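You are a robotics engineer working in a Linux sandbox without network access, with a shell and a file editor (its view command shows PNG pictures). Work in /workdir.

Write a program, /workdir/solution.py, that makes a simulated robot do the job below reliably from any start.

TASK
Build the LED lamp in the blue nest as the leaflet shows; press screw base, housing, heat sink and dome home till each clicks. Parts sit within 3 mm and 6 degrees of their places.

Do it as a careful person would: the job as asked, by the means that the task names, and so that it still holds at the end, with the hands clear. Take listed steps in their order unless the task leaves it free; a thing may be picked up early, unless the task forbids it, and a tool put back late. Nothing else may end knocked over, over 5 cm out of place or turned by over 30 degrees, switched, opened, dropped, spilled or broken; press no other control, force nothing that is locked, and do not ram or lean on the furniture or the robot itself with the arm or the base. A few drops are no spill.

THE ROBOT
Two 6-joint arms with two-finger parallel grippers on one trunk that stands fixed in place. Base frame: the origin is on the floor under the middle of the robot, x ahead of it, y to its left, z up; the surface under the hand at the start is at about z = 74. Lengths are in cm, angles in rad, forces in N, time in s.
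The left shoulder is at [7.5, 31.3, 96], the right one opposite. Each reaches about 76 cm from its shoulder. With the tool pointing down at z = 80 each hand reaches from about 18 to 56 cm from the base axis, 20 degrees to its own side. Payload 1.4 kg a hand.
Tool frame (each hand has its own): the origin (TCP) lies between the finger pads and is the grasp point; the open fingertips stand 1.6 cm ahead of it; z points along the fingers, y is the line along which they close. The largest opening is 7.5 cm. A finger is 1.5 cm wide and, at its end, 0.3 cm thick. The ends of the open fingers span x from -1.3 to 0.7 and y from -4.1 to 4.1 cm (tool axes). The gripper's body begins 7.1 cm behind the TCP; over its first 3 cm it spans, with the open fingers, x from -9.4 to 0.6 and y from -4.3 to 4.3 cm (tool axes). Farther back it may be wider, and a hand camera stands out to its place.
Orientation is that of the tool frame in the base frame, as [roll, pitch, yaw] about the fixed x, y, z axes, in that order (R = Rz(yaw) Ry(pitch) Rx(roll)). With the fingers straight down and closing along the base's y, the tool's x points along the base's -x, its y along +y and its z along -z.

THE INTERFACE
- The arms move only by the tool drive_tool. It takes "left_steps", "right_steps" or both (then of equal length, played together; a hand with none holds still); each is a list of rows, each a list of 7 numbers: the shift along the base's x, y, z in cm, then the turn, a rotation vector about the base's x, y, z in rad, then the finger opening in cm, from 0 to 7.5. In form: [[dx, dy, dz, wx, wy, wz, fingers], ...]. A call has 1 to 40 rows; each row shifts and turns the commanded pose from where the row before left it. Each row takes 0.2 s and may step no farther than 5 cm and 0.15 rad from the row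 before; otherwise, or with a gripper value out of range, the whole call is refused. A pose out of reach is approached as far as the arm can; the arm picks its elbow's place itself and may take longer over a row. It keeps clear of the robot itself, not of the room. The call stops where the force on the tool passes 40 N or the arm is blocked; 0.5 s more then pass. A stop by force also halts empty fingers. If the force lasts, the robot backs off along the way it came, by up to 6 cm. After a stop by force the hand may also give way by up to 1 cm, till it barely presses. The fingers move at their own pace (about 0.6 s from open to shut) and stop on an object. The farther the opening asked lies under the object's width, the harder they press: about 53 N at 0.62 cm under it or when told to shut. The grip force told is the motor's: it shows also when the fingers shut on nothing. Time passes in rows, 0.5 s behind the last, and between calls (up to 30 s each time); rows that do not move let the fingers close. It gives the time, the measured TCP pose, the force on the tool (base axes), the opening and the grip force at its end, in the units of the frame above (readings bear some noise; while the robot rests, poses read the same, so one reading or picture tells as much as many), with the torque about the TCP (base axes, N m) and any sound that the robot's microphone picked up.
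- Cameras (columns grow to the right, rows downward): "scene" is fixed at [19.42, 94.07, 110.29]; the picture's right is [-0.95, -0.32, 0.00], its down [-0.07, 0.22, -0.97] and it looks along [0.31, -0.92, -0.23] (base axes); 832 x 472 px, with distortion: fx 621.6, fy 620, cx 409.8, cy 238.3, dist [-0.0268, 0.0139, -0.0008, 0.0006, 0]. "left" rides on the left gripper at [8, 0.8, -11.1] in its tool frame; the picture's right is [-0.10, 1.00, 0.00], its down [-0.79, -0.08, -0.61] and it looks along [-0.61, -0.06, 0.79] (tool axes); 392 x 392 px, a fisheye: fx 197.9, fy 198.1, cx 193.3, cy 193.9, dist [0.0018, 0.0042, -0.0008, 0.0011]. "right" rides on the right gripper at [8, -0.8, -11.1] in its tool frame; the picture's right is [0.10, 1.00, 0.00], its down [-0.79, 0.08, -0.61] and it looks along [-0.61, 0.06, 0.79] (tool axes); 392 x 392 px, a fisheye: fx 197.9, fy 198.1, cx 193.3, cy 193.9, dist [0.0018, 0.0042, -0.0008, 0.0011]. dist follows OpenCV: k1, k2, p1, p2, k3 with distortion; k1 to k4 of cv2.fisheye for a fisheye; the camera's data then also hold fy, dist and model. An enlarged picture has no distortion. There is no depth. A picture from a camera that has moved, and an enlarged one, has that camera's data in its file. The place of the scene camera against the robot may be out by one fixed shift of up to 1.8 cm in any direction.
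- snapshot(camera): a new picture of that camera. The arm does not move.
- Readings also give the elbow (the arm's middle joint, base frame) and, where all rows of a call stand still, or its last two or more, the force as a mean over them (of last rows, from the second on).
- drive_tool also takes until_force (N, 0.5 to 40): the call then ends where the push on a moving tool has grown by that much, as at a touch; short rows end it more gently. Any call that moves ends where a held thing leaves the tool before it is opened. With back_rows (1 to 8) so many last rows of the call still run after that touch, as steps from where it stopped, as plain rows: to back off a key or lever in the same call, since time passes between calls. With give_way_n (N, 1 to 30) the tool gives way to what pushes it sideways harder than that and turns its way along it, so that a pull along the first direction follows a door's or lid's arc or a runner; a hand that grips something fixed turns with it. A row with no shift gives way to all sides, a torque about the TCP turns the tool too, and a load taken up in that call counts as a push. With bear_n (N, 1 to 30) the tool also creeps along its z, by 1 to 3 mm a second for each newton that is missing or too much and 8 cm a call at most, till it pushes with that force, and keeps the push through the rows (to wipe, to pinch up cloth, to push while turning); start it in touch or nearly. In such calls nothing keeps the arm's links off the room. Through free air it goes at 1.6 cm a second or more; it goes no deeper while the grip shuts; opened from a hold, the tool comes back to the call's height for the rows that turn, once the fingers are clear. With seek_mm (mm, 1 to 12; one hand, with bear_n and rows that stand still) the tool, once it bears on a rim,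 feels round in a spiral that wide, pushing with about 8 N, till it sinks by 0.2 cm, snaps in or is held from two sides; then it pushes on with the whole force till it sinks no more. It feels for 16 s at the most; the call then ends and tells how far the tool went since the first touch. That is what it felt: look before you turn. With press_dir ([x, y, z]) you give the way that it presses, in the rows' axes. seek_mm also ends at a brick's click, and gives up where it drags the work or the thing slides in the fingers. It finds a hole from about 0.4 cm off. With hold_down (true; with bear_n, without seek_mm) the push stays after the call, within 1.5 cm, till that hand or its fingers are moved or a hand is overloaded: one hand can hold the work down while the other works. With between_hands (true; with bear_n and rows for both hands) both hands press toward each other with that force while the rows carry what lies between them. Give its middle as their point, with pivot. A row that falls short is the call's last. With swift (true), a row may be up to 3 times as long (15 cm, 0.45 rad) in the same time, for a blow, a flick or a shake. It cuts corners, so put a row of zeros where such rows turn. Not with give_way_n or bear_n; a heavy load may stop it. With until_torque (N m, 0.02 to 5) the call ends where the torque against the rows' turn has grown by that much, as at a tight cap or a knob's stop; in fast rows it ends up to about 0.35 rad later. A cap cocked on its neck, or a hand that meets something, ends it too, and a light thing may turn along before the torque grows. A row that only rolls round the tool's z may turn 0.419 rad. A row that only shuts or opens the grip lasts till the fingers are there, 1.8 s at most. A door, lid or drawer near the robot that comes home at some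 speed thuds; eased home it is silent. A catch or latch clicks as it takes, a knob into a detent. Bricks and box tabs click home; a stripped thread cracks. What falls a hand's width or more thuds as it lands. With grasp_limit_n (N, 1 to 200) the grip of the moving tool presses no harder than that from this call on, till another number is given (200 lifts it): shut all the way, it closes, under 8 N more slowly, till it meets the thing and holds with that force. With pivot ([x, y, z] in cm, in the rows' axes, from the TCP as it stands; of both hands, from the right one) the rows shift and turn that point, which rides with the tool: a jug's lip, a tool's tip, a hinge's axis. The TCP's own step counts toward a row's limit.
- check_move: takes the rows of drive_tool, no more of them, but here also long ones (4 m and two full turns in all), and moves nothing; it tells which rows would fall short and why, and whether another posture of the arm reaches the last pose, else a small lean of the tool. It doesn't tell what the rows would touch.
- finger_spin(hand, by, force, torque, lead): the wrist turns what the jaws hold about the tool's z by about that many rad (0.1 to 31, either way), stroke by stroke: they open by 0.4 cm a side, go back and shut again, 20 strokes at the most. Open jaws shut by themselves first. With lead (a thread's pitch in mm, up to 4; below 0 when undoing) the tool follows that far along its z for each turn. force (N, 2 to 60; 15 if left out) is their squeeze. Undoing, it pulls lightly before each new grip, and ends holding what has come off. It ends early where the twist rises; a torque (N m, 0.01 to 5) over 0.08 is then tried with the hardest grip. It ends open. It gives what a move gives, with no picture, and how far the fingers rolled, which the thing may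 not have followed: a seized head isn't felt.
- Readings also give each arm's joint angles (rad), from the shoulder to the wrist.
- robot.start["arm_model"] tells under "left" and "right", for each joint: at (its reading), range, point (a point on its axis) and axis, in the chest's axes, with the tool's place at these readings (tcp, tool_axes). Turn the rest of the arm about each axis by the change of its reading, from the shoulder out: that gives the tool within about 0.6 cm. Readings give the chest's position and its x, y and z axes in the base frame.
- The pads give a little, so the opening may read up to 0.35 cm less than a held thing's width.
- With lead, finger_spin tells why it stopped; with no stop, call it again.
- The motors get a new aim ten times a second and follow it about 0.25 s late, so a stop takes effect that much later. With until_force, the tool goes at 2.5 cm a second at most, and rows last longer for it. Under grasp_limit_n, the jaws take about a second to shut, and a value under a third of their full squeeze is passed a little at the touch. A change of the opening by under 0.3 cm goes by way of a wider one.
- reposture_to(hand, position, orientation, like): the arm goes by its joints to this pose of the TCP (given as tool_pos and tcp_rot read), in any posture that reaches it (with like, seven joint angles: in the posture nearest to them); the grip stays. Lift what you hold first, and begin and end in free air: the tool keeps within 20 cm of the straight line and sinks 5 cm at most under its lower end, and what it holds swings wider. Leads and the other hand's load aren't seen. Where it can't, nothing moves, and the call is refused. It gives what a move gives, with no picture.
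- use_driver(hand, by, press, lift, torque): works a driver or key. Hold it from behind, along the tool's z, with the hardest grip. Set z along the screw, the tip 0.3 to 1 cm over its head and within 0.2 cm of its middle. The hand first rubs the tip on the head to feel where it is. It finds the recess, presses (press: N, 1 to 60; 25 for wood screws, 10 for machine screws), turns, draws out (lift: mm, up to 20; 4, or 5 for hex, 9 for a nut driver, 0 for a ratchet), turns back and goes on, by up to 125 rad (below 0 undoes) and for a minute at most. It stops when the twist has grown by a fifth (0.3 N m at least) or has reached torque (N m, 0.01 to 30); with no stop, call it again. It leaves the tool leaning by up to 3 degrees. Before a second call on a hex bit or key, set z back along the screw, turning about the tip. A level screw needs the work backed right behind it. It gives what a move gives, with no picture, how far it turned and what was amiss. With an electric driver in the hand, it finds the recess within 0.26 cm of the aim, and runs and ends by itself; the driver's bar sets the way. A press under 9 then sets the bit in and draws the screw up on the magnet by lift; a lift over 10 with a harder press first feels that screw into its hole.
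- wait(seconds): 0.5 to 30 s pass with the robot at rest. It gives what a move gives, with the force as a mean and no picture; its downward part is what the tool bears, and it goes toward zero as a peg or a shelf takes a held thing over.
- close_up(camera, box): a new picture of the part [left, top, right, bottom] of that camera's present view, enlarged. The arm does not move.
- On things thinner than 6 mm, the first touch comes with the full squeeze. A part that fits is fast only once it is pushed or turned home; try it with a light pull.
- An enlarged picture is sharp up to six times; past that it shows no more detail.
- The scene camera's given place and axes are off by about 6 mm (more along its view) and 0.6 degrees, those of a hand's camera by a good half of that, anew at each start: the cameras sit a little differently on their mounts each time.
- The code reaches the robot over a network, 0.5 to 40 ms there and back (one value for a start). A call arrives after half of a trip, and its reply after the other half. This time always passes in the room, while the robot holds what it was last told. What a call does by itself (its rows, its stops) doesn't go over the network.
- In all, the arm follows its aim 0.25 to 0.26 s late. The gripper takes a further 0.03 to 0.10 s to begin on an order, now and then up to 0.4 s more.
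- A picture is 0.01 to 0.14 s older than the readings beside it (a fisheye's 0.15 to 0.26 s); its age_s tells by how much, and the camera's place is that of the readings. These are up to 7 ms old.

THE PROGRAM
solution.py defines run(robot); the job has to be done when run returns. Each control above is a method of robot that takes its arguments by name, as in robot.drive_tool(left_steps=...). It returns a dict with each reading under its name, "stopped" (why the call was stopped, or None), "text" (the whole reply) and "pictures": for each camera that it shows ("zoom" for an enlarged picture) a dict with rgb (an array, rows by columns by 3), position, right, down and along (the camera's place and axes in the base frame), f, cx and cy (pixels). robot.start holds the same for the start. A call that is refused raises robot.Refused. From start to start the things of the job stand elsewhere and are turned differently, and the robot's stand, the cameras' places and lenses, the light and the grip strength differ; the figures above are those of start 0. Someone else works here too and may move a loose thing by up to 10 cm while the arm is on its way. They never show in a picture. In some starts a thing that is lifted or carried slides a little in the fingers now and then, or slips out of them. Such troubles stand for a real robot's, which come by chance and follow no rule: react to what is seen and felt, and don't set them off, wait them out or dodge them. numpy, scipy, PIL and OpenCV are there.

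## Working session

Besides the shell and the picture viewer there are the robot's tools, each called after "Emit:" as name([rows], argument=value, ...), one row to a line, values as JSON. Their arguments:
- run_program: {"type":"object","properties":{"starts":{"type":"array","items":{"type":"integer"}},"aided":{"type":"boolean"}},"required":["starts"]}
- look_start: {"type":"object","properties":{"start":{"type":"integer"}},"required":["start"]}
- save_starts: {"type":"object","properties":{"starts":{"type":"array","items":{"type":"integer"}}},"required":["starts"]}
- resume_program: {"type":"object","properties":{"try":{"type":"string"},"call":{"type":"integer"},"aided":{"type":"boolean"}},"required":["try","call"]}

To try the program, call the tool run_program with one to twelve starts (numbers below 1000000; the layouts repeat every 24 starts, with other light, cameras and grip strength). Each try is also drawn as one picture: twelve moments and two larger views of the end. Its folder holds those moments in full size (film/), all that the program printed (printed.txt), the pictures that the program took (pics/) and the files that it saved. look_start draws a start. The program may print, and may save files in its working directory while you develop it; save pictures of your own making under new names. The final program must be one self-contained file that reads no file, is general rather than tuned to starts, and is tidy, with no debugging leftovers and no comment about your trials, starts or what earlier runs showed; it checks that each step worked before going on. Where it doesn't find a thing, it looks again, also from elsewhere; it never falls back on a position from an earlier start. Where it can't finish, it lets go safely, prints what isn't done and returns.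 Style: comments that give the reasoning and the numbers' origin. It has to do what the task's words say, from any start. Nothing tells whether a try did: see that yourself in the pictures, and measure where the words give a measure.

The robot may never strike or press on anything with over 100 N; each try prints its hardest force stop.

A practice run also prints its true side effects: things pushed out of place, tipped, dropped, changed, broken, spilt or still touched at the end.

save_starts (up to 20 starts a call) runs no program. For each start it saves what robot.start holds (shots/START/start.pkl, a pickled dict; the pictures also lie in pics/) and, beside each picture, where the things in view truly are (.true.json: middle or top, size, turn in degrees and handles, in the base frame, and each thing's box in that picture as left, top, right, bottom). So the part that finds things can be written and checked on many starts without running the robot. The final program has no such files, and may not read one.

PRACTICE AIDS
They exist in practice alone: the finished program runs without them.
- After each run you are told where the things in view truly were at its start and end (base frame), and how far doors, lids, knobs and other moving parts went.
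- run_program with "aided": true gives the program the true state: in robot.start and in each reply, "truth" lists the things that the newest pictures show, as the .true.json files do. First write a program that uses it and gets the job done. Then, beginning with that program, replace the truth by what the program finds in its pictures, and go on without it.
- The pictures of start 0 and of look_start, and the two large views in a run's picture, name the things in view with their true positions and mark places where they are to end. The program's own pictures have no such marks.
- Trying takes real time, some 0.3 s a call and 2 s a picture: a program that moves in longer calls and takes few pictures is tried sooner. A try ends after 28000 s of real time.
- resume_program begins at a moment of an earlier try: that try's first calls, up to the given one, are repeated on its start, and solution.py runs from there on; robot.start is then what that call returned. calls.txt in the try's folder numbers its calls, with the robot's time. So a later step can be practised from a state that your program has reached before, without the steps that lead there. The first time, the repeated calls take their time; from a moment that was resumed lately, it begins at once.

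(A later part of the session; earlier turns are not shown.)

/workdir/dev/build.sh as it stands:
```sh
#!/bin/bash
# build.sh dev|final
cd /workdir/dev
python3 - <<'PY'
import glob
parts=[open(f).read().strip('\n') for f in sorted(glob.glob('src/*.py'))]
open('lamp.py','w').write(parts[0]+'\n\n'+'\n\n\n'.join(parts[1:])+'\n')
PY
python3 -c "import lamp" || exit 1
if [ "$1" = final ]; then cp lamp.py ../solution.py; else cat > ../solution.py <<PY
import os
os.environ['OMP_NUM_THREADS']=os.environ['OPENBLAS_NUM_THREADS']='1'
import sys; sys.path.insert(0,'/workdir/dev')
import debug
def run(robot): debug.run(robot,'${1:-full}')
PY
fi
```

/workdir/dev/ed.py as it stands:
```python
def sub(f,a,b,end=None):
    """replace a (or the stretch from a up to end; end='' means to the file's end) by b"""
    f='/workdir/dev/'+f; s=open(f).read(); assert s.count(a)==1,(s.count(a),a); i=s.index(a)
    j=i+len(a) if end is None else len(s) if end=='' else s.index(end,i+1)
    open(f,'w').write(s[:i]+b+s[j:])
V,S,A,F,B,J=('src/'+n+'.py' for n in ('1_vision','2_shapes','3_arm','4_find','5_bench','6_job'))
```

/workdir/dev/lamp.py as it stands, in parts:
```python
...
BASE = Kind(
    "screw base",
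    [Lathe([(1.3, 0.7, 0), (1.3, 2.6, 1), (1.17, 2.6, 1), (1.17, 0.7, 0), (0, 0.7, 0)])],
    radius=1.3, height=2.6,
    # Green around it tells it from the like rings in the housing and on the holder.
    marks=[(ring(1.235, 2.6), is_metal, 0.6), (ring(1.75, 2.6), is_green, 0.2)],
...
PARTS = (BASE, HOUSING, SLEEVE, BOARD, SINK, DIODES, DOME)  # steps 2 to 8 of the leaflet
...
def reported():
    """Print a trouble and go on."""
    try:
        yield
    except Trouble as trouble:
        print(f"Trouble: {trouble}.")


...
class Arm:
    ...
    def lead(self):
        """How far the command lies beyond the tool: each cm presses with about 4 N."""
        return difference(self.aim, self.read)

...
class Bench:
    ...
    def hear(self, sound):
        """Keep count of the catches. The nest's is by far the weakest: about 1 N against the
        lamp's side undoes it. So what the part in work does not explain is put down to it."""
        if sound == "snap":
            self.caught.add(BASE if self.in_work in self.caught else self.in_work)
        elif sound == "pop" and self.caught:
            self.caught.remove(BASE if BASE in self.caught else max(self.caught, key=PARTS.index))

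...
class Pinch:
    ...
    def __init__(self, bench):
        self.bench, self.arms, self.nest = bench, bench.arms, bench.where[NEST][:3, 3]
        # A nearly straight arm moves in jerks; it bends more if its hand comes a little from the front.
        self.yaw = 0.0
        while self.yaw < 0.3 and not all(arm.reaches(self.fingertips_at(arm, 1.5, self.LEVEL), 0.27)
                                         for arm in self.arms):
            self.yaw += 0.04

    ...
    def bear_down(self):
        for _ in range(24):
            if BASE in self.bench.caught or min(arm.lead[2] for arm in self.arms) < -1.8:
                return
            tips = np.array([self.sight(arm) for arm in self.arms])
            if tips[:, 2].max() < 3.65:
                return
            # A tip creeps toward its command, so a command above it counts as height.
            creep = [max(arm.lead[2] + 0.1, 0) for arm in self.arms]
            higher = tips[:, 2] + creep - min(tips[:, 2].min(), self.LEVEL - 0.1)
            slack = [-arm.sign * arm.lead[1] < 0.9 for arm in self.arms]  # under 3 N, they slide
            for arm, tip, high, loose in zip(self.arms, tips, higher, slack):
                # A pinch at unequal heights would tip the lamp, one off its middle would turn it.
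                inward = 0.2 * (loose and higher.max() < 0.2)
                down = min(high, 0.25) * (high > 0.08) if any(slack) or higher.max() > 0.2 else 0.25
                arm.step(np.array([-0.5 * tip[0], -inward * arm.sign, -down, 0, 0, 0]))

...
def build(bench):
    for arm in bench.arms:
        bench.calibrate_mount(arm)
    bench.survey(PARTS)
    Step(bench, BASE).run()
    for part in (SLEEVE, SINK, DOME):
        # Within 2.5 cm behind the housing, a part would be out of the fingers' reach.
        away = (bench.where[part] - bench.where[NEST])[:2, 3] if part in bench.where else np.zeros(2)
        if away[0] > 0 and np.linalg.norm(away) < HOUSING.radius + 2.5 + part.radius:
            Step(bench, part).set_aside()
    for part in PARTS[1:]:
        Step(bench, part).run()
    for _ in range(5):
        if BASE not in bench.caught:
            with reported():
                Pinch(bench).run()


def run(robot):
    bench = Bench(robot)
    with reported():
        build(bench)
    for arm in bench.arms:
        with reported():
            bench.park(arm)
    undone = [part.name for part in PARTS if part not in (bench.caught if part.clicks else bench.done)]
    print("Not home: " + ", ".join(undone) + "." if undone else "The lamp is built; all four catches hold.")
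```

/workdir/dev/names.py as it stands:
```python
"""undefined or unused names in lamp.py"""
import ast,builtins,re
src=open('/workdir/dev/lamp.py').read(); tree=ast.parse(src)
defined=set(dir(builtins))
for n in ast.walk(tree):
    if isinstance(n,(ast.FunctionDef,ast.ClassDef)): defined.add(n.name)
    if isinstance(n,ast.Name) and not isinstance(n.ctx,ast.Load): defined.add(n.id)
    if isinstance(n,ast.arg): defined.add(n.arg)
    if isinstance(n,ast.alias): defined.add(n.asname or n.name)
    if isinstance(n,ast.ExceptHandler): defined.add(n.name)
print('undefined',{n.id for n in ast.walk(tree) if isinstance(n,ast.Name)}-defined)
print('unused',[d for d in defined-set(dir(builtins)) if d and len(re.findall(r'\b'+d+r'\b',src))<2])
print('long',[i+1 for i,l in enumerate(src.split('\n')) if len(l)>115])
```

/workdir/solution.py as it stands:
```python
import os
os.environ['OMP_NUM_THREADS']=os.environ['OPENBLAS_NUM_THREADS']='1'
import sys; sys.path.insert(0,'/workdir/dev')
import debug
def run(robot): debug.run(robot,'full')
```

```bash
cd /workdir/runs; for d in 058_*; do echo -n "$d: "; grep -o -E "heard: [a-z, ]+|INSPECT [a-z]+ [a-z]+ True|PRESS " $d/log.txt | sed -E 's/heard: //; s/INSPECT [a-z]+ ([a-z]{3})[a-z]* True/[\1]/' | tr '\n' ' '; echo; done; grep -E "INSPECT|PRESS|REPLY|BEAR" 058_start225/log.txt | cut -c1-220; awk '/BEAR/{c++} c==1&&/tip|BORNE/{print} /BORNE/&&c==1{exit}' 058_start225/log.txt | cut -c1-200
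```

```text
058_start216: snap [bas] snap, pop [hou] [sle] [boa] snap [sin] [boa] snap [dom] PRESS  snap 
058_start217: snap [bas] snap, pop [hou] [sle] [boa] snap [sin] [boa] snap [dom] PRESS  snap 
058_start218: snap [bas] snap, pop [hou] [sle] [boa] snap [sin] [boa] snap [dom] PRESS  snap 
058_start219: snap [bas] snap, pop [hou] [sle] [boa] snap [sin] [boa] snap [dom] PRESS  snap 
058_start220: snap [bas] snap, pop [hou] [sle] [boa] snap [sin] [boa] snap [dom] PRESS  snap 
058_start221: snap [bas] snap, pop [hou] [sle] [boa] snap [sin] [boa] snap [dom] PRESS  snap 
058_start222: snap [bas] snap, pop [hou] [sle] [boa] snap [sin] [boa] snap [dom] PRESS  snap 
058_start223: snap [bas] snap, pop [hou] [sle] [boa] snap [sin] [boa] snap [dom] PRESS  snap 
058_start224: snap [bas] snap, pop [hou] [sle] [boa] snap [sin] [boa] snap [dom] PRESS  snap 
058_start225: snap [bas] snap, pop [hou] [sle] [boa] snap [sin] [boa] snap [dom] PRESS  PRESS  PRESS  PRESS  PRESS  
058_start226: snap [bas] snap, pop [hou] [sle] [boa] snap [sin] [boa] snap [dom] PRESS  snap 
058_start227: snap [bas] snap, pop [hou] [sle] [boa] snap [sin] [boa] snap [dom] PRESS  snap 
[59 57s] REPLY drive_tool None ['heard: snap'] ['heard']
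[68 63s] INSPECT screw base True off[-0.01  0.01  0.01] rot[0.20 0.23 0.00] [ 0.00 -0.00  2.00] lean[0.00 0.00] yaw-0.0 TRUE [51.0, -5.0] z76.0 tilt0 yaw40.0
[121 110s] REPLY drive_tool None ['heard: snap, pop'] ['heard']
[130 116s] INSPECT lamp housing True off[ 0.01 -0.01  0.12] rot[0.13 0.34 0.00] [0.01 0.03 3.83] lean[-0.09  0.47] yaw0.0 TRUE [51.0, -5.0] z77.9 tilt0 yaw-56.0
[191 178s] INSPECT driver sleeve True off[ 0.05 -0.07  0.03] rot[-0.16  0.09  0.10] [ 0.08 -0.06  4.93] lean[0.45 0.47] yaw-179.9 TRUE [50.9, -5.1] z78.9 tilt0 yaw98.0
[287 260s] INSPECT driver board True off[-0.02  0.04 -0.02] rot[1.05 1.43 0.49] [-0.01 -0.00  4.85] lean[-1.40  1.45] yaw0.6 TRUE [51.1, -4.9] z78.9 tilt0 yaw-91.0
[346 318s] REPLY drive_tool None ['heard: snap'] ['heard']
[355 324s] INSPECT heat sink True off[ 0.01 -0.00  0.02] rot[ 0.29 -0.22 -0.00] [0.02 0.00 7.58] lean[0.08 0.17] yaw-0.0 TRUE [51.0, -5.0] z81.6 tilt0 yaw-86.0
[420 385s] INSPECT diode board True off[-0.07 -0.07  0.01] rot[ 0.28  0.21 -0.57] [-0.06 -0.04  9.60] lean[ 0.25 -0.23] yaw180.0 TRUE [50.9, -5.0] z83.6 tilt0 yaw-90.0
[465 438s] REPLY drive_tool None ['heard: snap'] ['heard']
[473 444s] INSPECT diffuser dome True off[0.00 0.01 0.05] rot[ 1.22 -0.75 -0.01] [0.03 0.02 9.02] lean[0.23 0.25] yaw-0.0 TRUE [51.0, -5.0] z83.0 tilt0 yaw-168.0
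[473 444s] PRESS TRUE [51.0, -5.0] z77.9 tilt0 yaw-57.0
[510 493s] BEAR 0.04
[535 516s] PRESSED no TRUE [51.0, -5.1] z77.9 tilt0 yaw-59.0
[535 516s] PRESS TRUE [51.0, -5.1] z77.9 tilt0 yaw-59.0
[577 569s] BEAR 0.04
[618 600s] PRESSED no TRUE [51.0, -5.0] z77.8 tilt0 yaw-52.0
[618 600s] PRESS TRUE [51.0, -5.0] z77.8 tilt0 yaw-52.0
[656 650s] BEAR 0.04
[709 689s] PRESSED no TRUE [51.0, -5.0] z77.8 tilt0 yaw-52.0
[709 689s] PRESS TRUE [51.0, -5.0] z77.8 tilt0 yaw-52.0
[749 739s] BEAR 0.04
[802 778s] PRESSED no TRUE [51.0, -5.0] z77.8 tilt0 yaw-52.0
[802 778s] PRESS TRUE [51.0, -5.0] z77.8 tilt0 yaw-52.0
[852 835s] BEAR 0.04
[901 871s] PRESSED no TRUE [51.0, -5.0] z77.8 tilt0 yaw-52.0
[511 493s] tip l [-0.03  1.55  3.89] lead [ 0.13 -0.10  0.15] [2.0, -0.0, -1.0] TRUE [51.0, -5.0] z77.9 tilt0 yaw-57.0
[512 493s] tip r [ 0.01 -1.77  4.02] lead [-0.38 -0.06 -0.66] [-1.0, -0.0, 1.0] TRUE [51.0, -5.0] z77.9 tilt0 yaw-57.0
[515 495s] tip l [-0.08  1.57  3.76] lead [ 0.22 -0.10  0.04] [-0.0, 0.0, 1.0] TRUE [51.0, -5.0] z77.9 tilt0 yaw-57.0
[516 495s] tip r [ 0.08 -1.73  3.97] lead [-0.46 -0.12 -0.74] [-0.0, -1.0, 1.0] TRUE [51.0, -5.0] z77.9 tilt0 yaw-57.0
[519 498s] tip l [-0.08  1.56  3.76] lead [ 0.25 -0.11 -0.09] [-2.0, 0.0, 1.0] TRUE [51.0, -5.0] z77.9 tilt0 yaw-57.0
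[520 498s] tip r [ 0.04 -1.73  3.79] lead [-0.47 -0.09 -0.75] [1.0, -0.0, 0.0] TRUE [51.0, -5.0] z77.9 tilt0 yaw-57.0
[523 500s] tip l [0.18 1.45 3.88] lead [ 0.09 -0.16 -0.20] [-3.0, 1.0, 1.0] TRUE [51.1, -5.2] z77.8 tilt2 yaw-61.0
[524 500s] tip r [-0.00 -1.62  3.66] lead [-0.42 -0.02 -0.66] [0.0, 0.0, 1.0] TRUE [51.1, -5.2] z77.8 tilt2 yaw-61.0
[527 502s] tip l [0.03 1.50 3.64] lead [ 0.09 -0.21 -0.20] [1.0, 0.0, 1.0] TRUE [51.0, -5.1] z77.9 tilt0 yaw-59.0
[528 502s] tip r [-0.02 -1.60  3.65] lead [-0.40 -0.04 -0.63] [-1.0, -1.0, 1.0] TRUE [51.0, -5.1] z77.9 tilt0 yaw-59.0
[528 502s] BORNE
```

```bash
cd /workdir/runs; for k in 2 3; do awk -v k=$k '/BEAR/{c++} c==k&&/tip|BORNE/{print} /BORNE/&&c==k{exit}' 058_start225/log.txt | cut -c1-200; done; cd ../dev; cat pinch.py; python3 pinch.py 058; python3 pinch.py 054
```

```text
[578 569s] tip l [-0.13  1.64  3.85] lead [ 0.03 -0.17  0.07] [1.0, -0.0, 0.0] TRUE [51.0, -5.1] z77.9 tilt0 yaw-59.0
[579 569s] tip r [-0.07 -1.75  3.93] lead [-0.30  0.21 -0.26] [1.0, -0.0, -1.0] TRUE [51.0, -5.1] z77.9 tilt0 yaw-59.0
[582 571s] tip l [0.08 1.47 4.05] lead [-0.07 -0.20 -0.29] [-2.0, 1.0, 1.0] TRUE [51.0, -5.1] z77.9 tilt1 yaw-60.0
[583 571s] tip r [-0.16 -1.59  3.93] lead [-0.19  0.20 -0.27] [5.0, -1.0, -1.0] TRUE [51.0, -5.1] z77.9 tilt1 yaw-60.0
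[586 573s] tip l [0.12 1.47 3.99] lead [-0.13 -0.37 -0.38] [-2.0, 2.0, 0.0] TRUE [51.1, -5.1] z77.9 tilt1 yaw-60.0
[587 573s] tip r [-0.12 -1.58  3.94] lead [-0.13  0.40 -0.25] [-1.0, -2.0, 0.0] TRUE [51.1, -5.1] z77.9 tilt1 yaw-60.0
[590 575s] tip l [0.12 1.47 3.98] lead [-0.18 -0.55 -0.46] [-1.0, 1.0, 1.0] TRUE [51.2, -5.1] z77.8 tilt2 yaw-57.0
[591 575s] tip r [-0.01 -1.55  3.94] lead [-0.16  0.55 -0.25] [-5.0, -1.0, 2.0] TRUE [51.2, -5.1] z77.8 tilt2 yaw-57.0
[594 578s] tip l [0.04 1.48 3.85] lead [-0.17 -0.72 -0.34] [0.0, 2.0, 2.0] TRUE [51.1, -5.0] z77.9 tilt1 yaw-53.0
[595 578s] tip r [ 0.07 -1.53  3.94] lead [-0.25  0.71 -0.28] [-1.0, -2.0, 1.0] TRUE [51.1, -5.0] z77.9 tilt1 yaw-53.0
[598 580s] tip l [0.06 1.48 3.79] lead [-0.20 -0.91 -0.27] [-4.0, 4.0, 2.0] TRUE [51.1, -5.0] z77.8 tilt2 yaw-53.0
[599 580s] tip r [ 0.09 -1.52  3.95] lead [-0.29  0.88 -0.34] [-3.0, -3.0, 1.0] TRUE [51.1, -5.0] z77.8 tilt2 yaw-53.0
[602 582s] tip l [0.07 1.51 3.71] lead [-0.25 -0.93 -0.22] [1.0, 2.0, 1.0] TRUE [51.2, -4.9] z77.7 tilt4 yaw-52.0
[603 582s] tip r [ 0.15 -1.47  3.94] lead [-0.38  1.02 -0.48] [-2.0, -3.0, 1.0] TRUE [51.2, -4.9] z77.7 tilt3 yaw-52.0
[606 584s] tip l [0.01 1.51 3.69] lead [-0.23 -0.93 -0.20] [1.0, 2.0, 2.0] TRUE [51.0, -5.0] z77.8 tilt0 yaw-52.0
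[607 584s] tip r [ 0.16 -1.50  3.83] lead [-0.48  1.02 -0.64] [1.0, -4.0, 1.0] TRUE [51.0, -5.0] z77.8 tilt0 yaw-52.0
[610 586s] tip l [0.00 1.50 3.63] lead [-0.21 -0.91 -0.37] [1.0, 3.0, 1.0] TRUE [51.0, -5.0] z77.8 tilt0 yaw-52.0
[611 586s] tip r [ 0.17 -1.51  3.60] lead [-0.55  1.04 -0.63] [-6.0, -3.0, 3.0] TRUE [51.0, -5.0] z77.8 tilt0 yaw-52.0
[611 586s] BORNE
[657 650s] tip l [0.02 1.70 4.07] lead [-0.11 -0.04 -0.13] [1.0, -1.0, 0.0] TRUE [51.0, -5.0] z77.8 tilt0 yaw-52.0
[658 650s] tip r [-0.01 -1.72  3.98] lead [-0.25  0.24 -0.07] [11.0, 2.0, -4.0] TRUE [51.0, -5.0] z77.8 tilt0 yaw-52.0
[661 653s] tip l [0.00 1.55 4.10] lead [-0.05 -0.11 -0.32] [-3.0, 0.0, 0.0] TRUE [51.0, -5.0] z77.8 tilt0 yaw-52.0
[662 653s] tip r [-0.05 -1.60  3.94] lead [-0.14  0.29 -0.16] [2.0, -0.0, -0.0] TRUE [51.0, -5.0] z77.8 tilt0 yaw-52.0
[665 655s] tip l [0.07 1.50 4.03] lead [-0.13 -0.23 -0.41] [-4.0, 2.0, 1.0] TRUE [51.0, -5.0] z77.8 tilt0 yaw-52.0
[666 655s] tip r [-0.07 -1.54  3.96] lead [-0.09  0.36 -0.17] [4.0, -1.0, -1.0] TRUE [51.0, -5.0] z77.8 tilt0 yaw-52.0
[669 657s] tip l [0.10 1.51 3.98] lead [-0.19 -0.41 -0.50] [-3.0, 3.0, 2.0] TRUE [51.0, -5.0] z77.8 tilt0 yaw-52.0
[670 657s] tip r [-0.05 -1.53  3.93] lead [-0.06  0.55 -0.13] [-0.0, -0.0, -0.0] TRUE [51.0, -5.0] z77.8 tilt0 yaw-52.0
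[673 659s] tip l [0.10 1.51 3.96] lead [-0.23 -0.60 -0.49] [-2.0, 3.0, 1.0] TRUE [51.0, -5.0] z77.8 tilt0 yaw-52.0
[674 659s] tip r [ 0.00 -1.53  3.92] lead [-0.08  0.72 -0.13] [-3.0, -2.0, 0.0] TRUE [51.0, -5.0] z77.8 tilt0 yaw-52.0
[677 662s] tip l [0.13 1.51 3.89] lead [-0.30 -0.76 -0.42] [-2.0, 4.0, 1.0] TRUE [51.0, -5.0] z77.8 tilt0 yaw-52.0
[678 662s] tip r [ 0.01 -1.52  3.92] lead [-0.07  0.91 -0.13] [-1.0, -4.0, 0.0] TRUE [51.0, -5.0] z77.8 tilt0 yaw-52.0
[681 664s] tip l [0.15 1.51 3.83] lead [-0.37 -0.95 -0.40] [-1.0, 4.0, 0.0] TRUE [51.0, -5.0] z77.8 tilt0 yaw-52.0
[682 664s] tip r [ 0.01 -1.52  3.92] lead [-0.08  0.92 -0.13] [-3.0, -3.0, -0.0] TRUE [51.0, -5.0] z77.8 tilt0 yaw-52.0
[685 666s] tip l [0.15 1.50 3.80] lead [-0.45 -0.94 -0.60] [-1.0, 3.0, 1.0] TRUE [51.0, -5.0] z77.8 tilt0 yaw-52.0
[686 666s] tip r [ 0.02 -1.52  3.92] lead [-0.09  0.91 -0.36] [0.0, -2.0, 1.0] TRUE [51.0, -5.0] z77.8 tilt0 yaw-52.0
[689 668s] tip l [0.15 1.51 3.63] lead [-0.52 -0.96 -0.66] [2.0, 2.0, 2.0] TRUE [51.0, -5.0] z77.8 tilt0 yaw-52.0
[690 668s] tip r [ 0.03 -1.52  3.90] lead [-0.10  0.93 -0.55] [0.0, -3.0, 3.0] TRUE [51.0, -5.0] z77.8 tilt0 yaw-52.0
[693 670s] tip l [0.16 1.51 3.63] lead [-0.60 -0.96 -0.66] [2.0, 2.0, 3.0] TRUE [51.0, -5.0] z77.8 tilt0 yaw-52.0
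[694 670s] tip r [ 0.04 -1.52  3.86] lead [-0.14  0.93 -0.75] [-2.0, -4.0, 2.0] TRUE [51.0, -5.0] z77.8 tilt0 yaw-52.0
[697 672s] tip l [0.15 1.51 3.64] lead [-0.67 -0.96 -0.67] [3.0, 2.0, 2.0] TRUE [51.0, -5.0] z77.8 tilt0 yaw-52.0
[698 672s] tip r [ 0.08 -1.53  3.76] lead [-0.19  0.91 -0.89] [-2.0, -3.0, 1.0] TRUE [51.0, -5.0] z77.8 tilt0 yaw-52.0
[701 675s] tip l [0.15 1.51 3.64] lead [-0.74 -0.95 -0.91] [4.0, 2.0, 3.0] TRUE [51.0, -5.0] z77.8 tilt0 yaw-52.0
[702 675s] tip r [ 0.15 -1.54  3.63] lead [-0.29  0.92 -1.04] [0.0, -4.0, 2.0] TRUE [51.0, -5.0] z77.8 tilt0 yaw-52.0
[702 675s] BORNE
"""pinch.py RUNGLOB: one line a pinch"""
import sys,glob,re,numpy as np
def vec(s): return np.array([float(x) for x in re.findall(r'-?\d+\.?\d*',s)])
for g in sys.argv[1:]:
  for d in sorted(glob.glob(f'/workdir/runs/{int(g):03d}_*')):
    for seg in re.split(r'\] PRESS ?(?=T|\n)',open(d+'/log.txt').read())[1:]:
        a,_,b=seg.partition('BEAR'); 
        tips=np.array([vec(m) for m in re.findall(r'tip . \[(.*?)\]',b)]).reshape(-1,3); tilt=[int(x) for x in re.findall(r'tilt(\d+)',seg)] or [0]; yaw=[float(x) for x in re.findall(r' yaw(-?[\d.]+)\n',seg)] or [0]
        at=np.array([vec(m) for m in re.findall(r'tip . \[(.*?)\]',a)]).reshape(-1,3); near=at[np.abs(at[:,1])<1.75]
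        print(d.split('/')[-1].replace('_start','.'),'st',*re.findall(r'STANDS \w+ \w+ f\d+ ([\d.]+)',seg),'appr',a.count('tip l'),a.count('tip r'),f'{near[:,2].max(initial=0):.2f}','F',seg.count('False'),'rounds',len(tips)//2,f'z{tips[:,2].min(initial=9):.2f}-{tips[:,2].max(initial=0):.2f} x{np.abs(tips[:,0]).max(initial=0):.2f} tilt',max(tilt),'turn',yaw[-1]-yaw[0],*re.findall(r'heard: (\w+[\w, ]*)',seg.split('PRESSED')[0]),'OK' if 'PRESSED []' in seg else 'FAIL')
058.216 st 0.93 0.99 appr 5 5 3.99 F 0 rounds 7 z3.65-3.98 x0.17 tilt 1 turn 5.0 snap OK
058.217 st 0.93 0.91 appr 7 8 4.12 F 0 rounds 0 z9.00-0.00 x0.00 tilt 0 turn -1.0 snap OK
058.218 st 0.99 0.97 appr 7 5 4.03 F 0 rounds 5 z3.74-4.08 x0.27 tilt 1 turn -1.0 snap OK
058.219 st 0.99 0.99 appr 8 12 4.22 F 0 rounds 7 z3.72-4.09 x0.25 tilt 1 turn 3.0 snap OK
058.220 st 0.95 1.00 appr 6 12 4.13 F 0 rounds 5 z3.67-4.09 x0.14 tilt 2 turn 2.0 snap OK
058.221 st 0.93 0.97 appr 5 8 4.12 F 0 rounds 5 z3.87-4.13 x0.24 tilt 2 turn 1.0 snap OK
058.222 st 0.97 0.97 appr 5 8 3.96 F 0 rounds 8 z3.61-3.90 x0.17 tilt 2 turn 0.0 snap OK
058.223 st 0.99 0.97 appr 6 6 4.07 F 0 rounds 7 z3.75-3.98 x0.13 tilt 3 turn 1.0 snap OK
058.224 st 0.97 0.99 appr 5 7 4.11 F 0 rounds 8 z3.62-4.07 x0.20 tilt 2 turn 0.0 snap OK
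058.225 st 0.99 0.98 appr 7 5 3.89 F 0 rounds 5 z3.64-4.02 x0.18 tilt 2 turn -2.0 FAIL
058.225 st 0.99 0.99 appr 8 6 4.18 F 0 rounds 9 z3.60-4.05 x0.17 tilt 4 turn 7.0 FAIL
058.225 st 1.00 1.00 appr 5 7 3.97 F 0 rounds 12 z3.63-4.10 x0.16 tilt 0 turn 0.0 FAIL
058.225 st 1.00 1.00 appr 7 6 4.14 F 0 rounds 12 z3.60-3.97 x0.13 tilt 0 turn 0.0 FAIL
058.225 st 1.00 1.00 appr 9 9 4.43 F 0 rounds 11 z3.60-4.10 x0.22 tilt 0 turn 0.0 FAIL
058.226 st 1.00 0.99 appr 5 5 3.90 F 0 rounds 5 z3.72-4.00 x0.16 tilt 2 turn -3.0 snap OK
058.227 st 1.00 1.00 appr 5 5 3.92 F 0 rounds 6 z3.82-3.94 x0.17 tilt 1 turn 6.0 snap OK
054.178 st 0.99 0.99 appr 7 7 4.27 F 0 rounds 15 z3.59-3.94 x0.18 tilt 1 turn 3.0 FAIL
054.178 st 1.00 0.99 appr 5 8 4.24 F 0 rounds 9 z3.59-4.08 x0.17 tilt 2 turn 1.0 FAIL
054.178 st 1.00 0.99 appr 5 5 4.01 F 0 rounds 8 z3.68-4.04 x0.10 tilt 1 turn 1.0 snap OK
054.192 st 0.91 0.99 appr 5 9 4.03 F 0 rounds 15 z3.57-4.11 x0.27 tilt 2 turn 1.0 snap OK
054.193 st 0.89 1.00 appr 10 8 4.19 F 0 rounds 4 z3.92-4.23 x0.15 tilt 1 turn -1.0 snap OK
054.194 st 1.00 1.00 appr 5 5 3.92 F 0 rounds 5 z3.74-4.03 x0.10 tilt 3 turn -3.0 snap OK
054.195 st 0.99 0.98 appr 6 8 4.05 F 0 rounds 10 z3.61-3.91 x0.15 tilt 2 turn 0.0 FAIL
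054.195 st 0.99 1.00 appr 6 6 4.04 F 0 rounds 6 z3.79-4.04 x0.20 tilt 2 turn 4.0 snap OK
054.196 st 1.00 1.00 appr 5 7 3.92 F 0 rounds 6 z3.74-3.97 x0.18 tilt 1 turn 1.0 snap OK
054.197 st 0.91 0.99 appr 6 7 3.94 F 0 rounds 5 z3.92-3.96 x0.10 tilt 2 turn -3.0 snap OK
054.198 st 1.00 0.99 appr 10 6 4.10 F 0 rounds 7 z3.68-4.19 x0.24 tilt 3 turn 2.0 snap OK
054.199 st 1.00 1.00 appr 7 5 4.06 F 0 rounds 5 z3.85-4.07 x0.22 tilt 1 turn 1.0 snap OK
054.200 st 1.00 0.96 appr 6 5 4.04 F 0 rounds 3 z3.91-4.05 x0.09 tilt 1 turn 2.0 snap OK
054.201 st 1.00 1.00 appr 5 5 3.97 F 0 rounds 8 z3.66-3.98 x0.11 tilt 1 turn -2.0 snap OK
```

```bash
cd /workdir/dev; sed -n '/^class Node/,/^def search/p' src/1_vision.py; cat show.py | head -50; grep -h "INSPECT diffuser dome True" ../runs/0{49,50,54,58}_*/log.txt | sed -E 's/.*rot\[[^]]*\] \[([^]]*)\].*/\1/' | awk '{print $3}' | sort | uniq -c
```

```text
class Node:
    """A pose to be fitted: a camera, or a thing made of solids.

    shift (cm) and tilt (rad) say how far it may lie from the first guess, as one
    number or one for each axis; with no shift the pose is taken as known.
    """

    def __init__(self, T, solids=(), shift=0.0, tilt=0.0, show=True):
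        self.T, self.guess = T.copy(), T.copy()
        self.solids, self.show = solids, show
        self.spread = np.r_[np.ones(3) * shift, np.ones(3) * tilt] + 1e-6
        self.free = np.any(shift)
        self.tally = np.zeros((1, 2))  # for each picture: its edge points borne out, and those in sight

    @property
    def quality(self):
        """The share of its visible edge points that the pictures bear out."""
        matched, seen = self.tally.sum(axis=0)
        return matched / max(seen, 20)

    def edges(self, eye):
        points, tangents = zip(*(solid.edges(apply(inverse(self.T), eye)) for solid in self.solids))
        return apply(self.T, np.vstack(points)), np.vstack(tangents) @ self.T[:3, :3].T

    def depth(self, eye, rays):
        eye, rays = apply(inverse(self.T), eye), rays @ self.T[:3, :3]
        return np.min([solid.depth(eye, rays) for solid in self.solids], axis=0)


def joined(nodes, shift=0.0, tilt=0.0):
    """Several things as one, in the frame of the first."""
    back = inverse(nodes[0].T)
    return Node(nodes[0].T, [Node(back @ node.T, node.solids) for node in nodes], shift, tilt)


class View:
    """One picture with its lens, and the camera's pose as the robot reads it."""

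    def __init__(self, picture):
        self.rgb = np.asarray(picture["rgb"], np.float32)
        self.size = np.array(self.rgb.shape[1::-1])
        self.focal = np.array([picture["f"], picture.get("fy", picture["f"])], float)
        self.middle = np.array([picture["cx"], picture["cy"]], float)
        self.fisheye = picture["dist"] if picture.get("model") == "fisheye" else None
        axes = np.array([picture["right"], picture["down"], picture["along"]], float).T
        self.read = pose(picture["position"], Rotation.from_matrix(axes).as_matrix())

    def _bend(self, angle):
        return 1 + sum(k * angle ** (2 * i + 2) for i, k in enumerate(self.fisheye))

    def pixels(self, points):
        """Where points, given in the camera's frame, lie in the picture."""
        if self.fisheye is None:
            flat = points[..., :2] / np.maximum(points[..., 2:], 1e-3)
        else:
            r = np.maximum(np.linalg.norm(points[..., :2], axis=-1, keepdims=True), 1e-9)
            angle = np.arctan2(r, points[..., 2:])
            flat = points[..., :2] / r * angle * self._bend(angle)
        return flat * self.focal + self.middle

    def rays(self, pixels):
        flat = (np.asarray(pixels, float) - self.middle) / self.focal
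        if self.fisheye is None:
            return unit(np.concatenate([flat, np.ones_like(flat[..., :1])], axis=-1))
        r = angle = np.maximum(np.linalg.norm(flat, axis=-1, keepdims=True), 1e-9)
        for _ in range(3):
            angle = r / self._bend(angle)
        return np.concatenate([flat / r * np.sin(angle), np.cos(angle)], axis=-1)

    def holds(self, pixels, margin=3):
        inside = ((pixels > margin) & (pixels < self.size - 1 - margin)).all(axis=-1)
        if self.fisheye is not None:  # the lit disc ends 1.07 rad off the axis
            inside &= np.linalg.norm((pixels - self.middle) / self.focal, axis=-1) < 1.04
        return inside

    def colours(self, pixels, image=None):
        grid = np.asarray(pixels, np.float32)
        flat = grid.reshape(len(grid), -1, 2)
        image = self.rgb if image is None else image
        values = cv2.remap(image, flat, None, cv2.INTER_LINEAR, borderMode=cv2.BORDER_REPLICATE)
        return values.reshape(grid.shape[:-1] + image.shape[2:])


def visible_edges(view, camera, thing, things):
    """The thing's edge points in sight: place, pixel and the edge's normal there."""
    eye, back = camera[:3, 3], inverse(camera)
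    points, tangents = thing.edges(eye)
    index = np.flatnonzero(view.holds(view.pixels(apply(back, points))))
    for other in things:
        sight = points[index] - eye
        far = np.linalg.norm(sight, axis=1)
        index = index[other.depth(eye, sight / far[:, None]) > far - 0.04]
    points, tangents = points[index], tangents[index]
    pixels = view.pixels(apply(back, points))
    along = unit(view.pixels(apply(back, points + 0.01 * tangents)) - pixels)
    return points, pixels, np.c_[-along[:, 1], along[:, 0]]


def find_steps(view, pixels, normals, reach):
    """Colour steps across each edge point: their offsets (px) and how clear they are (0 to 1)."""
    offsets = np.arange(-reach - 3.0, reach + 4)
    along = np.c_[normals[:, 1], -normals[:, 0]]
    # Averaging along the edge takes the grain out without blurring the step.
    sideways = np.linspace(-3, 3, 5) if view.fisheye is None else np.linspace(-1, 1, 3)
    grid = (pixels[:, None, None] + offsets[None, :, None, None] * normals[:, None, None]
            + sideways[None, None, :, None] * along[:, None, None])
    line = view.colours(grid).mean(axis=2)
    slope = 0.7 * (line[:, 3:-1] - line[:, 1:-3]) + 0.3 * (line[:, 4:] - line[:, :-4])
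    slope = np.linalg.norm(slope, axis=2)
    before, at, after = slope[:, :-2], slope[:, 1:-1], slope[:, 2:]
    peak = (at > before) & (at >= after)
    place = offsets[3:-3] + np.where(
        peak, 0.5 * (after - before) / np.maximum(2 * at - before - after, 1e-6), 0)
    clear = np.maximum(at - 6, 0)  # grain alone gives steps of up to about 6 grey levels
    return place, np.where(peak, clear / (clear + 15), 0)


def match_edges(view, pixels, normals, width):
    """For each edge point, the offset of the likeliest step within about width px, and its weight."""
    place, clear = find_steps(view, pixels, normals, int(2.5 * width + 1))
    score = clear * np.exp(-0.5 * (place / width) ** 2)
    best = score.argmax(axis=1)
    rows = np.arange(len(best))
    score, total = score[rows, best], score.sum(axis=1)
    return place[rows, best], score * score / (total + 0.05), clear[rows, best]


def fit(shots, things, start=0.3):
    """Move the free cameras and things until their edges lie on the pictures' edges.

    shots are (view, camera) pairs. Edges are first sought about start cm from where
    they are expected, then in an ever narrower band, down to 0.2 mm or about a pixel.
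    """
    nodes = [camera for _, camera in shots] + list(things)
    free = [node for node in nodes if node.free]
    slot = {id(node): slice(6 * i, 6 * i + 6) for i, node in enumerate(free)}
    prior = np.concatenate([node.spread for node in free]) ** -2
    bands = np.geomspace(start, 0.02, int(np.log(start / 0.02) / np.log(1.45)) + 2)
    for band in (start, *bands, 0.02):
        normal_matrix = np.diag(prior)
        pull = prior * np.concatenate([difference(node.guess, node.T) for node in free])
        for node in nodes:
            node.tally = np.zeros((len(shots), 2))
        for shot, (view, camera) in enumerate(shots):
            back = inverse(camera.T)
            for thing in things:
                if not thing.show or not (thing.free or camera.free):
                    continue
                points, pixels, normals = visible_edges(view, camera.T, thing, things)
                if len(points) < 3:
                    continue
                # Pixels that an edge moves along its normal for each cm along x, y and z.
                nudged = view.pixels(apply(back, points[:, None] + 0.01 * np.eye(3)))
                gain = np.einsum("nij,nj->ni", nudged - pixels[:, None], normals) / 0.01
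                scale = np.median(np.linalg.norm(gain, axis=1))
                width = max(band * scale, 1.2 if view.fisheye is None else 0.8)
                offset, weight, clear = match_edges(view, pixels, normals, width)
                matched = (np.abs(offset) < max(width, 0.035 * scale)) & (clear > 0.15)
                rows = np.zeros((len(points), len(prior)))
                for node, sign in ((thing, 1), (camera, -1)):
                    node.tally[shot] += matched.sum(), len(points)
                    if node.free:
                        lever = points - node.T[:3, 3]
                        rows[:, slot[id(node)]] = sign * np.c_[gain, np.cross(lever, gain)]
                weight = 0.15 * weight / width ** 2  # neighbouring points share their errors
                normal_matrix += rows.T @ (rows * weight[:, None])
                pull += rows.T @ (weight * offset)
        step = np.linalg.solve(normal_matrix, pull)
        for node in free:
            node.T = moved(node.T, step[slot[id(node)]])


def edge_field(view, shrink):
    """How clearly an edge runs through each pixel of the shrunk picture, as a vector at twice
    the edge normal's angle, so that light-to-dark and dark-to-light count alike."""
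    small = cv2.resize(view.rgb, None, fx=1 / shrink, fy=1 / shrink, interpolation=cv2.INTER_AREA)
    gx, gy = (cv2.Sobel(small, cv2.CV_32F, *order, ksize=3) / 4 for order in ((1, 0), (0, 1)))
    field = np.dstack([(gx * gx - gy * gy).sum(axis=2), 2 * (gx * gy).sum(axis=2)])
    strength = np.maximum(np.sqrt(np.linalg.norm(field, axis=2, keepdims=True)) - 6, 0)
    return cv2.GaussianBlur((unit(field) * strength / (strength + 30)).astype(np.float32), (0, 0), 1.0)


def along_sight(T, camera, reach, step):
    """A pose, and its copies up to reach cm nearer and farther."""
    ray, n = unit((T - camera)[:3, 3]), int(reach / step + 0.01)
    return [pose(k * step * ray) @ T for k in sorted(range(-n, n + 1), key=abs)]


def search(view, camera, solids, guesses, others, reach, grain=0.12):
"""show.py RUN fitnumbers... : overlays of logged fits"""
from tools import *
def rundir(r):
    r=str(r).split('.')
    return glob.glob(f'/workdir/runs/{int(r[0]):03d}_'+(f'start{r[1]}' if len(r)>1 else '*'))[0]
def records(r,name='fits.pkl'):
    with open(rundir(r)+'/'+name,'rb') as f:
        while True:
            try: yield pickle.load(f)
            except (EOFError,pickle.UnpicklingError): return
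def fill(r,v):
    v.rgb=cv2.imread(f'{rundir(r)}/v/{v.id}.jpg')[:,:,::-1].astype(np.float32); v.fields={}; return v
def getfit(r,ns):
    out={}
    for rec in records(r):
        if rec[0] in ns:
            for v,c in rec[2]: fill(r,v)
            out[rec[0]]=rec
    return [out[n] for n in ns]
if __name__=='__main__':
    ims=[]; r=sys.argv[1]
    for a in sys.argv[2:]:
        if ':' in a: r,a=a.split(':')
        for n,call,shots,things,_,_ in getfit(r,[int(a)]):
            for v,c in shots:
                im=overlay(v,c,things,1.15); cv2.putText(im,f'{r} f{n} v{v.id}',(5,20),0,.6,(255,255,255),2); ims.append(im)
    mont(ims,min(4,len(ims)),'/tmp/m.png')
      3 8.95
     25 8.96
      8 8.97
      2 9.02
      6 9.03
      1 9.04
```

```bash
cd /workdir/runs; for d in 054_* 058_*; do echo -n "$d: "; for p in "lamp housing" "heat sink" "diffuser dome"; do grep -h "INSPECT $p True" $d/log.txt | sed -E 's/.*rot\[[^]]*\] \[([^]]*)\].* z([0-9.]+) .*/\1 \2/' | awk '{printf "%s/%s ",$3,$4}'; done; grep -E "PRESS" $d/log.txt | sed -E 's/.*(PRESS[ED]*).* z([0-9.]+) .*/\2/' | tr '\n' ' '; echo; done; cd ../dev; sed -n '/^NEST/,/^SINK/p' src/2_shapes.py
```

```text
054_start178: 3.80/77.8 7.51/81.5 8.96/82.9 77.8 77.8 77.8 77.8 77.8 77.8 
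054_start192: 3.80/77.8 7.52/81.5 8.97/82.9 77.8 77.8 
054_start193: 3.80/77.8 7.60/81.6 8.96/82.9 77.8 77.8 
054_start194: 3.83/77.9 7.51/81.5 9.04/83.0 77.9 77.8 
054_start195: 3.80/77.8 7.51/81.5 9.03/83.0 77.9 77.9 77.9 77.8 
054_start196: 3.83/77.9 7.51/81.5 8.95/82.9 77.8 77.8 
054_start197: 3.80/77.8 7.51/81.5 8.97/82.9 77.8 77.8 
054_start198: 3.80/77.8 7.51/81.5 8.96/82.9 77.8 77.8 
054_start199: 3.83/77.9 7.52/81.4 8.96/82.9 77.8 77.8 
054_start200: 3.83/77.9 7.53/81.4 9.03/83.0 77.9 77.8 
054_start201: 3.80/77.8 7.51/81.5 8.96/82.9 77.8 77.8 
054_start203: 3.80/77.8 
058_start216: 3.80/77.8 7.51/81.5 8.96/82.9 77.8 77.8 
058_start217: 3.80/77.8 7.59/81.6 8.96/82.9 77.8 77.8 
058_start218: 3.80/77.8 7.51/81.5 8.97/82.9 77.8 77.8 
058_start219: 3.80/77.8 7.59/81.6 8.96/82.9 77.8 77.8 
058_start220: 3.80/77.8 7.51/81.5 8.96/82.9 77.8 77.8 
058_start221: 3.80/77.8 7.59/81.6 8.96/82.9 77.8 77.8 
058_start222: 3.80/77.8 7.51/81.5 8.96/82.9 77.8 77.8 
058_start223: 3.83/77.9 7.52/81.5 8.96/82.9 77.8 77.8 
058_start224: 3.80/77.8 7.60/81.6 8.97/82.9 77.8 77.8 
058_start225: 3.83/77.9 7.58/81.6 9.02/83.0 77.9 77.9 77.9 77.8 77.8 77.8 77.8 77.8 77.8 77.8 
058_start226: 3.83/77.9 7.51/81.5 9.03/83.0 77.9 77.8 
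058_start227: 3.83/77.9 7.59/81.6 8.96/82.9 77.8 77.8 
NEST = Kind(
    "nest",
    [Slab((-5.47, -3.94, -0.06), (5.47, 3.94, 0.81), 0.12),
     Lathe([(2.4, 0.81, 1), (2.4, 3.4, 1), (1.55, 3.4, 1), (1.35, 3.19, 1), (1.35, 2, 0), (0, 2, 0)]),
     *(Lathe([(0.41, 0.81, 1), (0.41, 0.93, 0), (0.295, 1.04, 1), (0, 1.04, 0)], (x, y, 0), False, 12)
       for x in (-4.545, 4.545) for y in (-3.02, 3.02))],
    radius=6.7, height=3.4, keyed=True, marks=[(ring(2.0, 3.4), is_blue, 0.6)])

BASE = Kind(
    "screw base",
    [Lathe([(1.3, 0.7, 0), (1.3, 2.6, 1), (1.17, 2.6, 1), (1.17, 0.7, 0), (0, 0.7, 0)])],
    radius=1.3, height=2.6,
    # Green around it tells it from the like rings in the housing and on the holder.
    marks=[(ring(1.235, 2.6), is_metal, 0.6), (ring(1.75, 2.6), is_green, 0.2)],
    widths=(2.6,), tips=1.75, on=NEST, seat=2.0, entry=1.0, clicks=True)

# The base's foot is so small that it may come to rest on the cone round it, tipped by 45 degrees.
# Its mouth may then face away, so it is told by its thread.
TIPPED = Kind(
    "tipped screw base",
    [Lathe([(0, 0, 0), (0.48, 0, 1), (0.52, 0.13, 1), (0.85, 0.45, 1), (1.2, 0.72, 1),
            *((1.3 - 0.1 * (k % 2), 0.98 + 0.18 * k, 1) for k in range(9)), (1.3, 2.6, 0)], count=20),
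     Lathe([(1.3, 2.6, 1), (1.17, 2.6, 1), (0, 2.6, 0)])],
    radius=1.3, height=2.6, keyed=True, marks=[(ring(2.3, 1.3), is_green, 0.3)])

HOUSING = Kind(
    "lamp housing",
    [Lathe([(0, 0.07, 0), (1.12, 0.07, 1), (1.12, 0.8, 0), (1.44, 0.8, 1), (1.775, 1.69, 0),
            (2.7, 3.14, 1), (2.7, 4.2, 1), (2.505, 4.2, 1), (2.505, 3.14, 0), (1.35, 1.2, 0),
            (1.35, 2.18, 1), (1.22, 2.18, 1), (1.22, 1, 0), (0, 1, 0)])],
    radius=2.7, height=4.2, marks=[(ring(2.6, 4.2), is_pale, 0.7), (ring(1.9, 4.2), is_metal, 0.7)],
    widths=(5.4,), tips=2.75, on=BASE, seat=3.8, entry=0.8, clicks=True)

SLEEVE = Kind(
    "driver sleeve",
    [Lathe([(0.9, 0, 0), (0.97, 0, 0), (1.04, 0.04, 1), (1.04, 4.3, 0), (0.99, 4.4, 1),
            (0.895, 4.4, 1), (0.895, 0, 0)])],
    radius=1.05, height=4.4, marks=[(ring(0.8, 4.4), is_black, 0.6)],
    widths=(2.1,), tips=3.2, squeeze=25.0, on=HOUSING, seat=4.8, entry=1.2)

BOARD = Kind(
    "driver board",
    [Block((-0.75, -0.08, 0), (0.75, 0.08, 4.25)), Block((-0.4, -0.08, 4.25), (0.4, 0.08, 5.8)),
     Block((-0.375, -0.52, 1.4), (0.375, 0.52, 2.25)),
     *(Lathe([(0, 2.72, 0), (0.25, 2.72, 1), (0.25, 3.76, 1), (0, 3.76, 0)], (0, y, 0), count=12)
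       for y in (-0.35, 0.35))],
    radius=0.8, height=5.8, keyed=True, marks=[(ring(0.35, 1.85), is_yellow, 0.2)],
    widths=(0.16,), tips=4.8, squeeze=25.0, on=SLEEVE, seat=4.8, entry=4.4)

SINK = Kind(
```

```bash
cd /workdir/dev; cp -r src src_058; python3 - <<'E'
from ed import *
sub(J,"""    for _ in range(5):
        if BASE not in bench.caught:
            with reported():""","""    for attempt in range(5):
        if attempt == 0 or BASE not in bench.caught:  # its catch may also have let go unheard
            with reported():""")
sub(J,"""        # A nearly straight arm moves in jerks;""","""        self.loose = BASE not in bench.caught
        # A nearly straight arm moves in jerks;""")
sub(J,"if BASE in self.bench.caught or min(arm.lead[2]","if self.loose and BASE in self.bench.caught or min(arm.lead[2]")
sub(J,"""    print("Not home: " + ", ".join(undone) + "." if undone else "The lamp is built; all four catches hold.")""",
"""    if undone:
        print(f"Not fitted, or not heard to click home: {', '.join(undone)}.")
    else:
        print("The lamp is built; screw base, housing, heat sink and dome are home.")""")
sub(B,"""            self.caught.remove(BASE if BASE in self.caught else max(self.caught, key=PARTS.index))""",
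"""            self.caught.discard(BASE if BASE in (*self.caught, self.in_work) else max(self.caught, key=PARTS.index))""")
E
./build.sh final; python3 names.py; cat names.py | tail -5; sed -n 1,75p ../solution.py; grep -n -i -E "open\(|import |truth|debug|start [0-9]|trial|practice" ../solution.py
```

```text
undefined set()
unused []
long [999]
    if isinstance(n,ast.alias): defined.add(n.asname or n.name)
    if isinstance(n,ast.ExceptHandler): defined.add(n.name)
print('undefined',{n.id for n in ast.walk(tree) if isinstance(n,ast.Name)}-defined)
print('unused',[d for d in defined-set(dir(builtins)) if d and len(re.findall(r'\b'+d+r'\b',src))<2])
print('long',[i+1 for i,l in enumerate(src.split('\n')) if len(l)>115])
"""Builds the LED lamp in the blue nest, in the leaflet's order.

The joint readings are out by millimetres and degrees, while the parts fit with half a
millimetre of play. So every grip and every insertion is steered by sight: the known
shapes of nest and parts are fitted to the edges in close-ups from the hand cameras.
One hand carries a part; the other watches from the side, which gives the depth that
one camera lacks. Lengths are in cm, angles in rad, forces in N.
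"""

import time
from contextlib import contextmanager
from dataclasses import dataclass

import cv2
import numpy as np
from numpy.linalg import inv as inverse
from scipy.spatial import ConvexHull
from scipy.spatial.transform import Rotation

# ---------------------------------------------------------------- poses (4 x 4, cm)

UP = np.array([0.0, 0.0, 1.0])


def turn(vector):
    return cv2.Rodrigues(np.array(vector, float))[0]


def turn_vector(matrix):
    return Rotation.from_matrix(matrix).as_rotvec()


def pose(place=(0, 0, 0), axes=None):
    T = np.eye(4)
    T[:3, 3] = place
    if axes is not None:
        T[:3, :3] = axes
    return T


def apply(T, points):
    return np.asarray(points, float) @ T[:3, :3].T + T[:3, 3]


def unit(v):
    v = np.asarray(v, float)
    return v / np.maximum(np.linalg.norm(v, axis=-1, keepdims=True), 1e-12)


def spun(angle):
    return pose(axes=turn(angle * UP))


def raised(T, height):
    return pose(height * UP) @ T


def heading(T):
    return np.arctan2(T[1, 0], T[0, 0])


def upright(T):
    return pose(T[:3, 3]) @ spun(heading(T))


def wrapped(angle, period=2 * np.pi):
    return (angle + period / 2) % period - period / 2


def ring(radius, height, count=16):
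    a = np.arange(count) * 2 * np.pi / count
    return np.c_[radius * np.cos(a), radius * np.sin(a), np.full(count, float(height))]


def difference(A, B):
10:import time
11:from contextlib import contextmanager
12:from dataclasses import dataclass
14:import cv2
15:import numpy as np
16:from numpy.linalg import inv as inverse
17:from scipy.spatial import ConvexHull
18:from scipy.spatial.transform import Rotation
```

```bash
cd /workdir/dev; python3 - <<'E'
from ed import *
sub(B,"""            self.caught.discard(BASE if BASE in (*self.caught, self.in_work) else max(self.caught, key=PARTS.index))""",
"""            topmost = max(self.caught, key=PARTS.index)
            self.caught.discard(BASE if BASE in (*self.caught, self.in_work) else topmost)""")
E
./build.sh final; python3 names.py; nproc; md5sum ../solution.py
```

```text
undefined set()
unused []
long []
2
44f1f9f667969dde57359ac7d15bf7ce  ../solution.py
```

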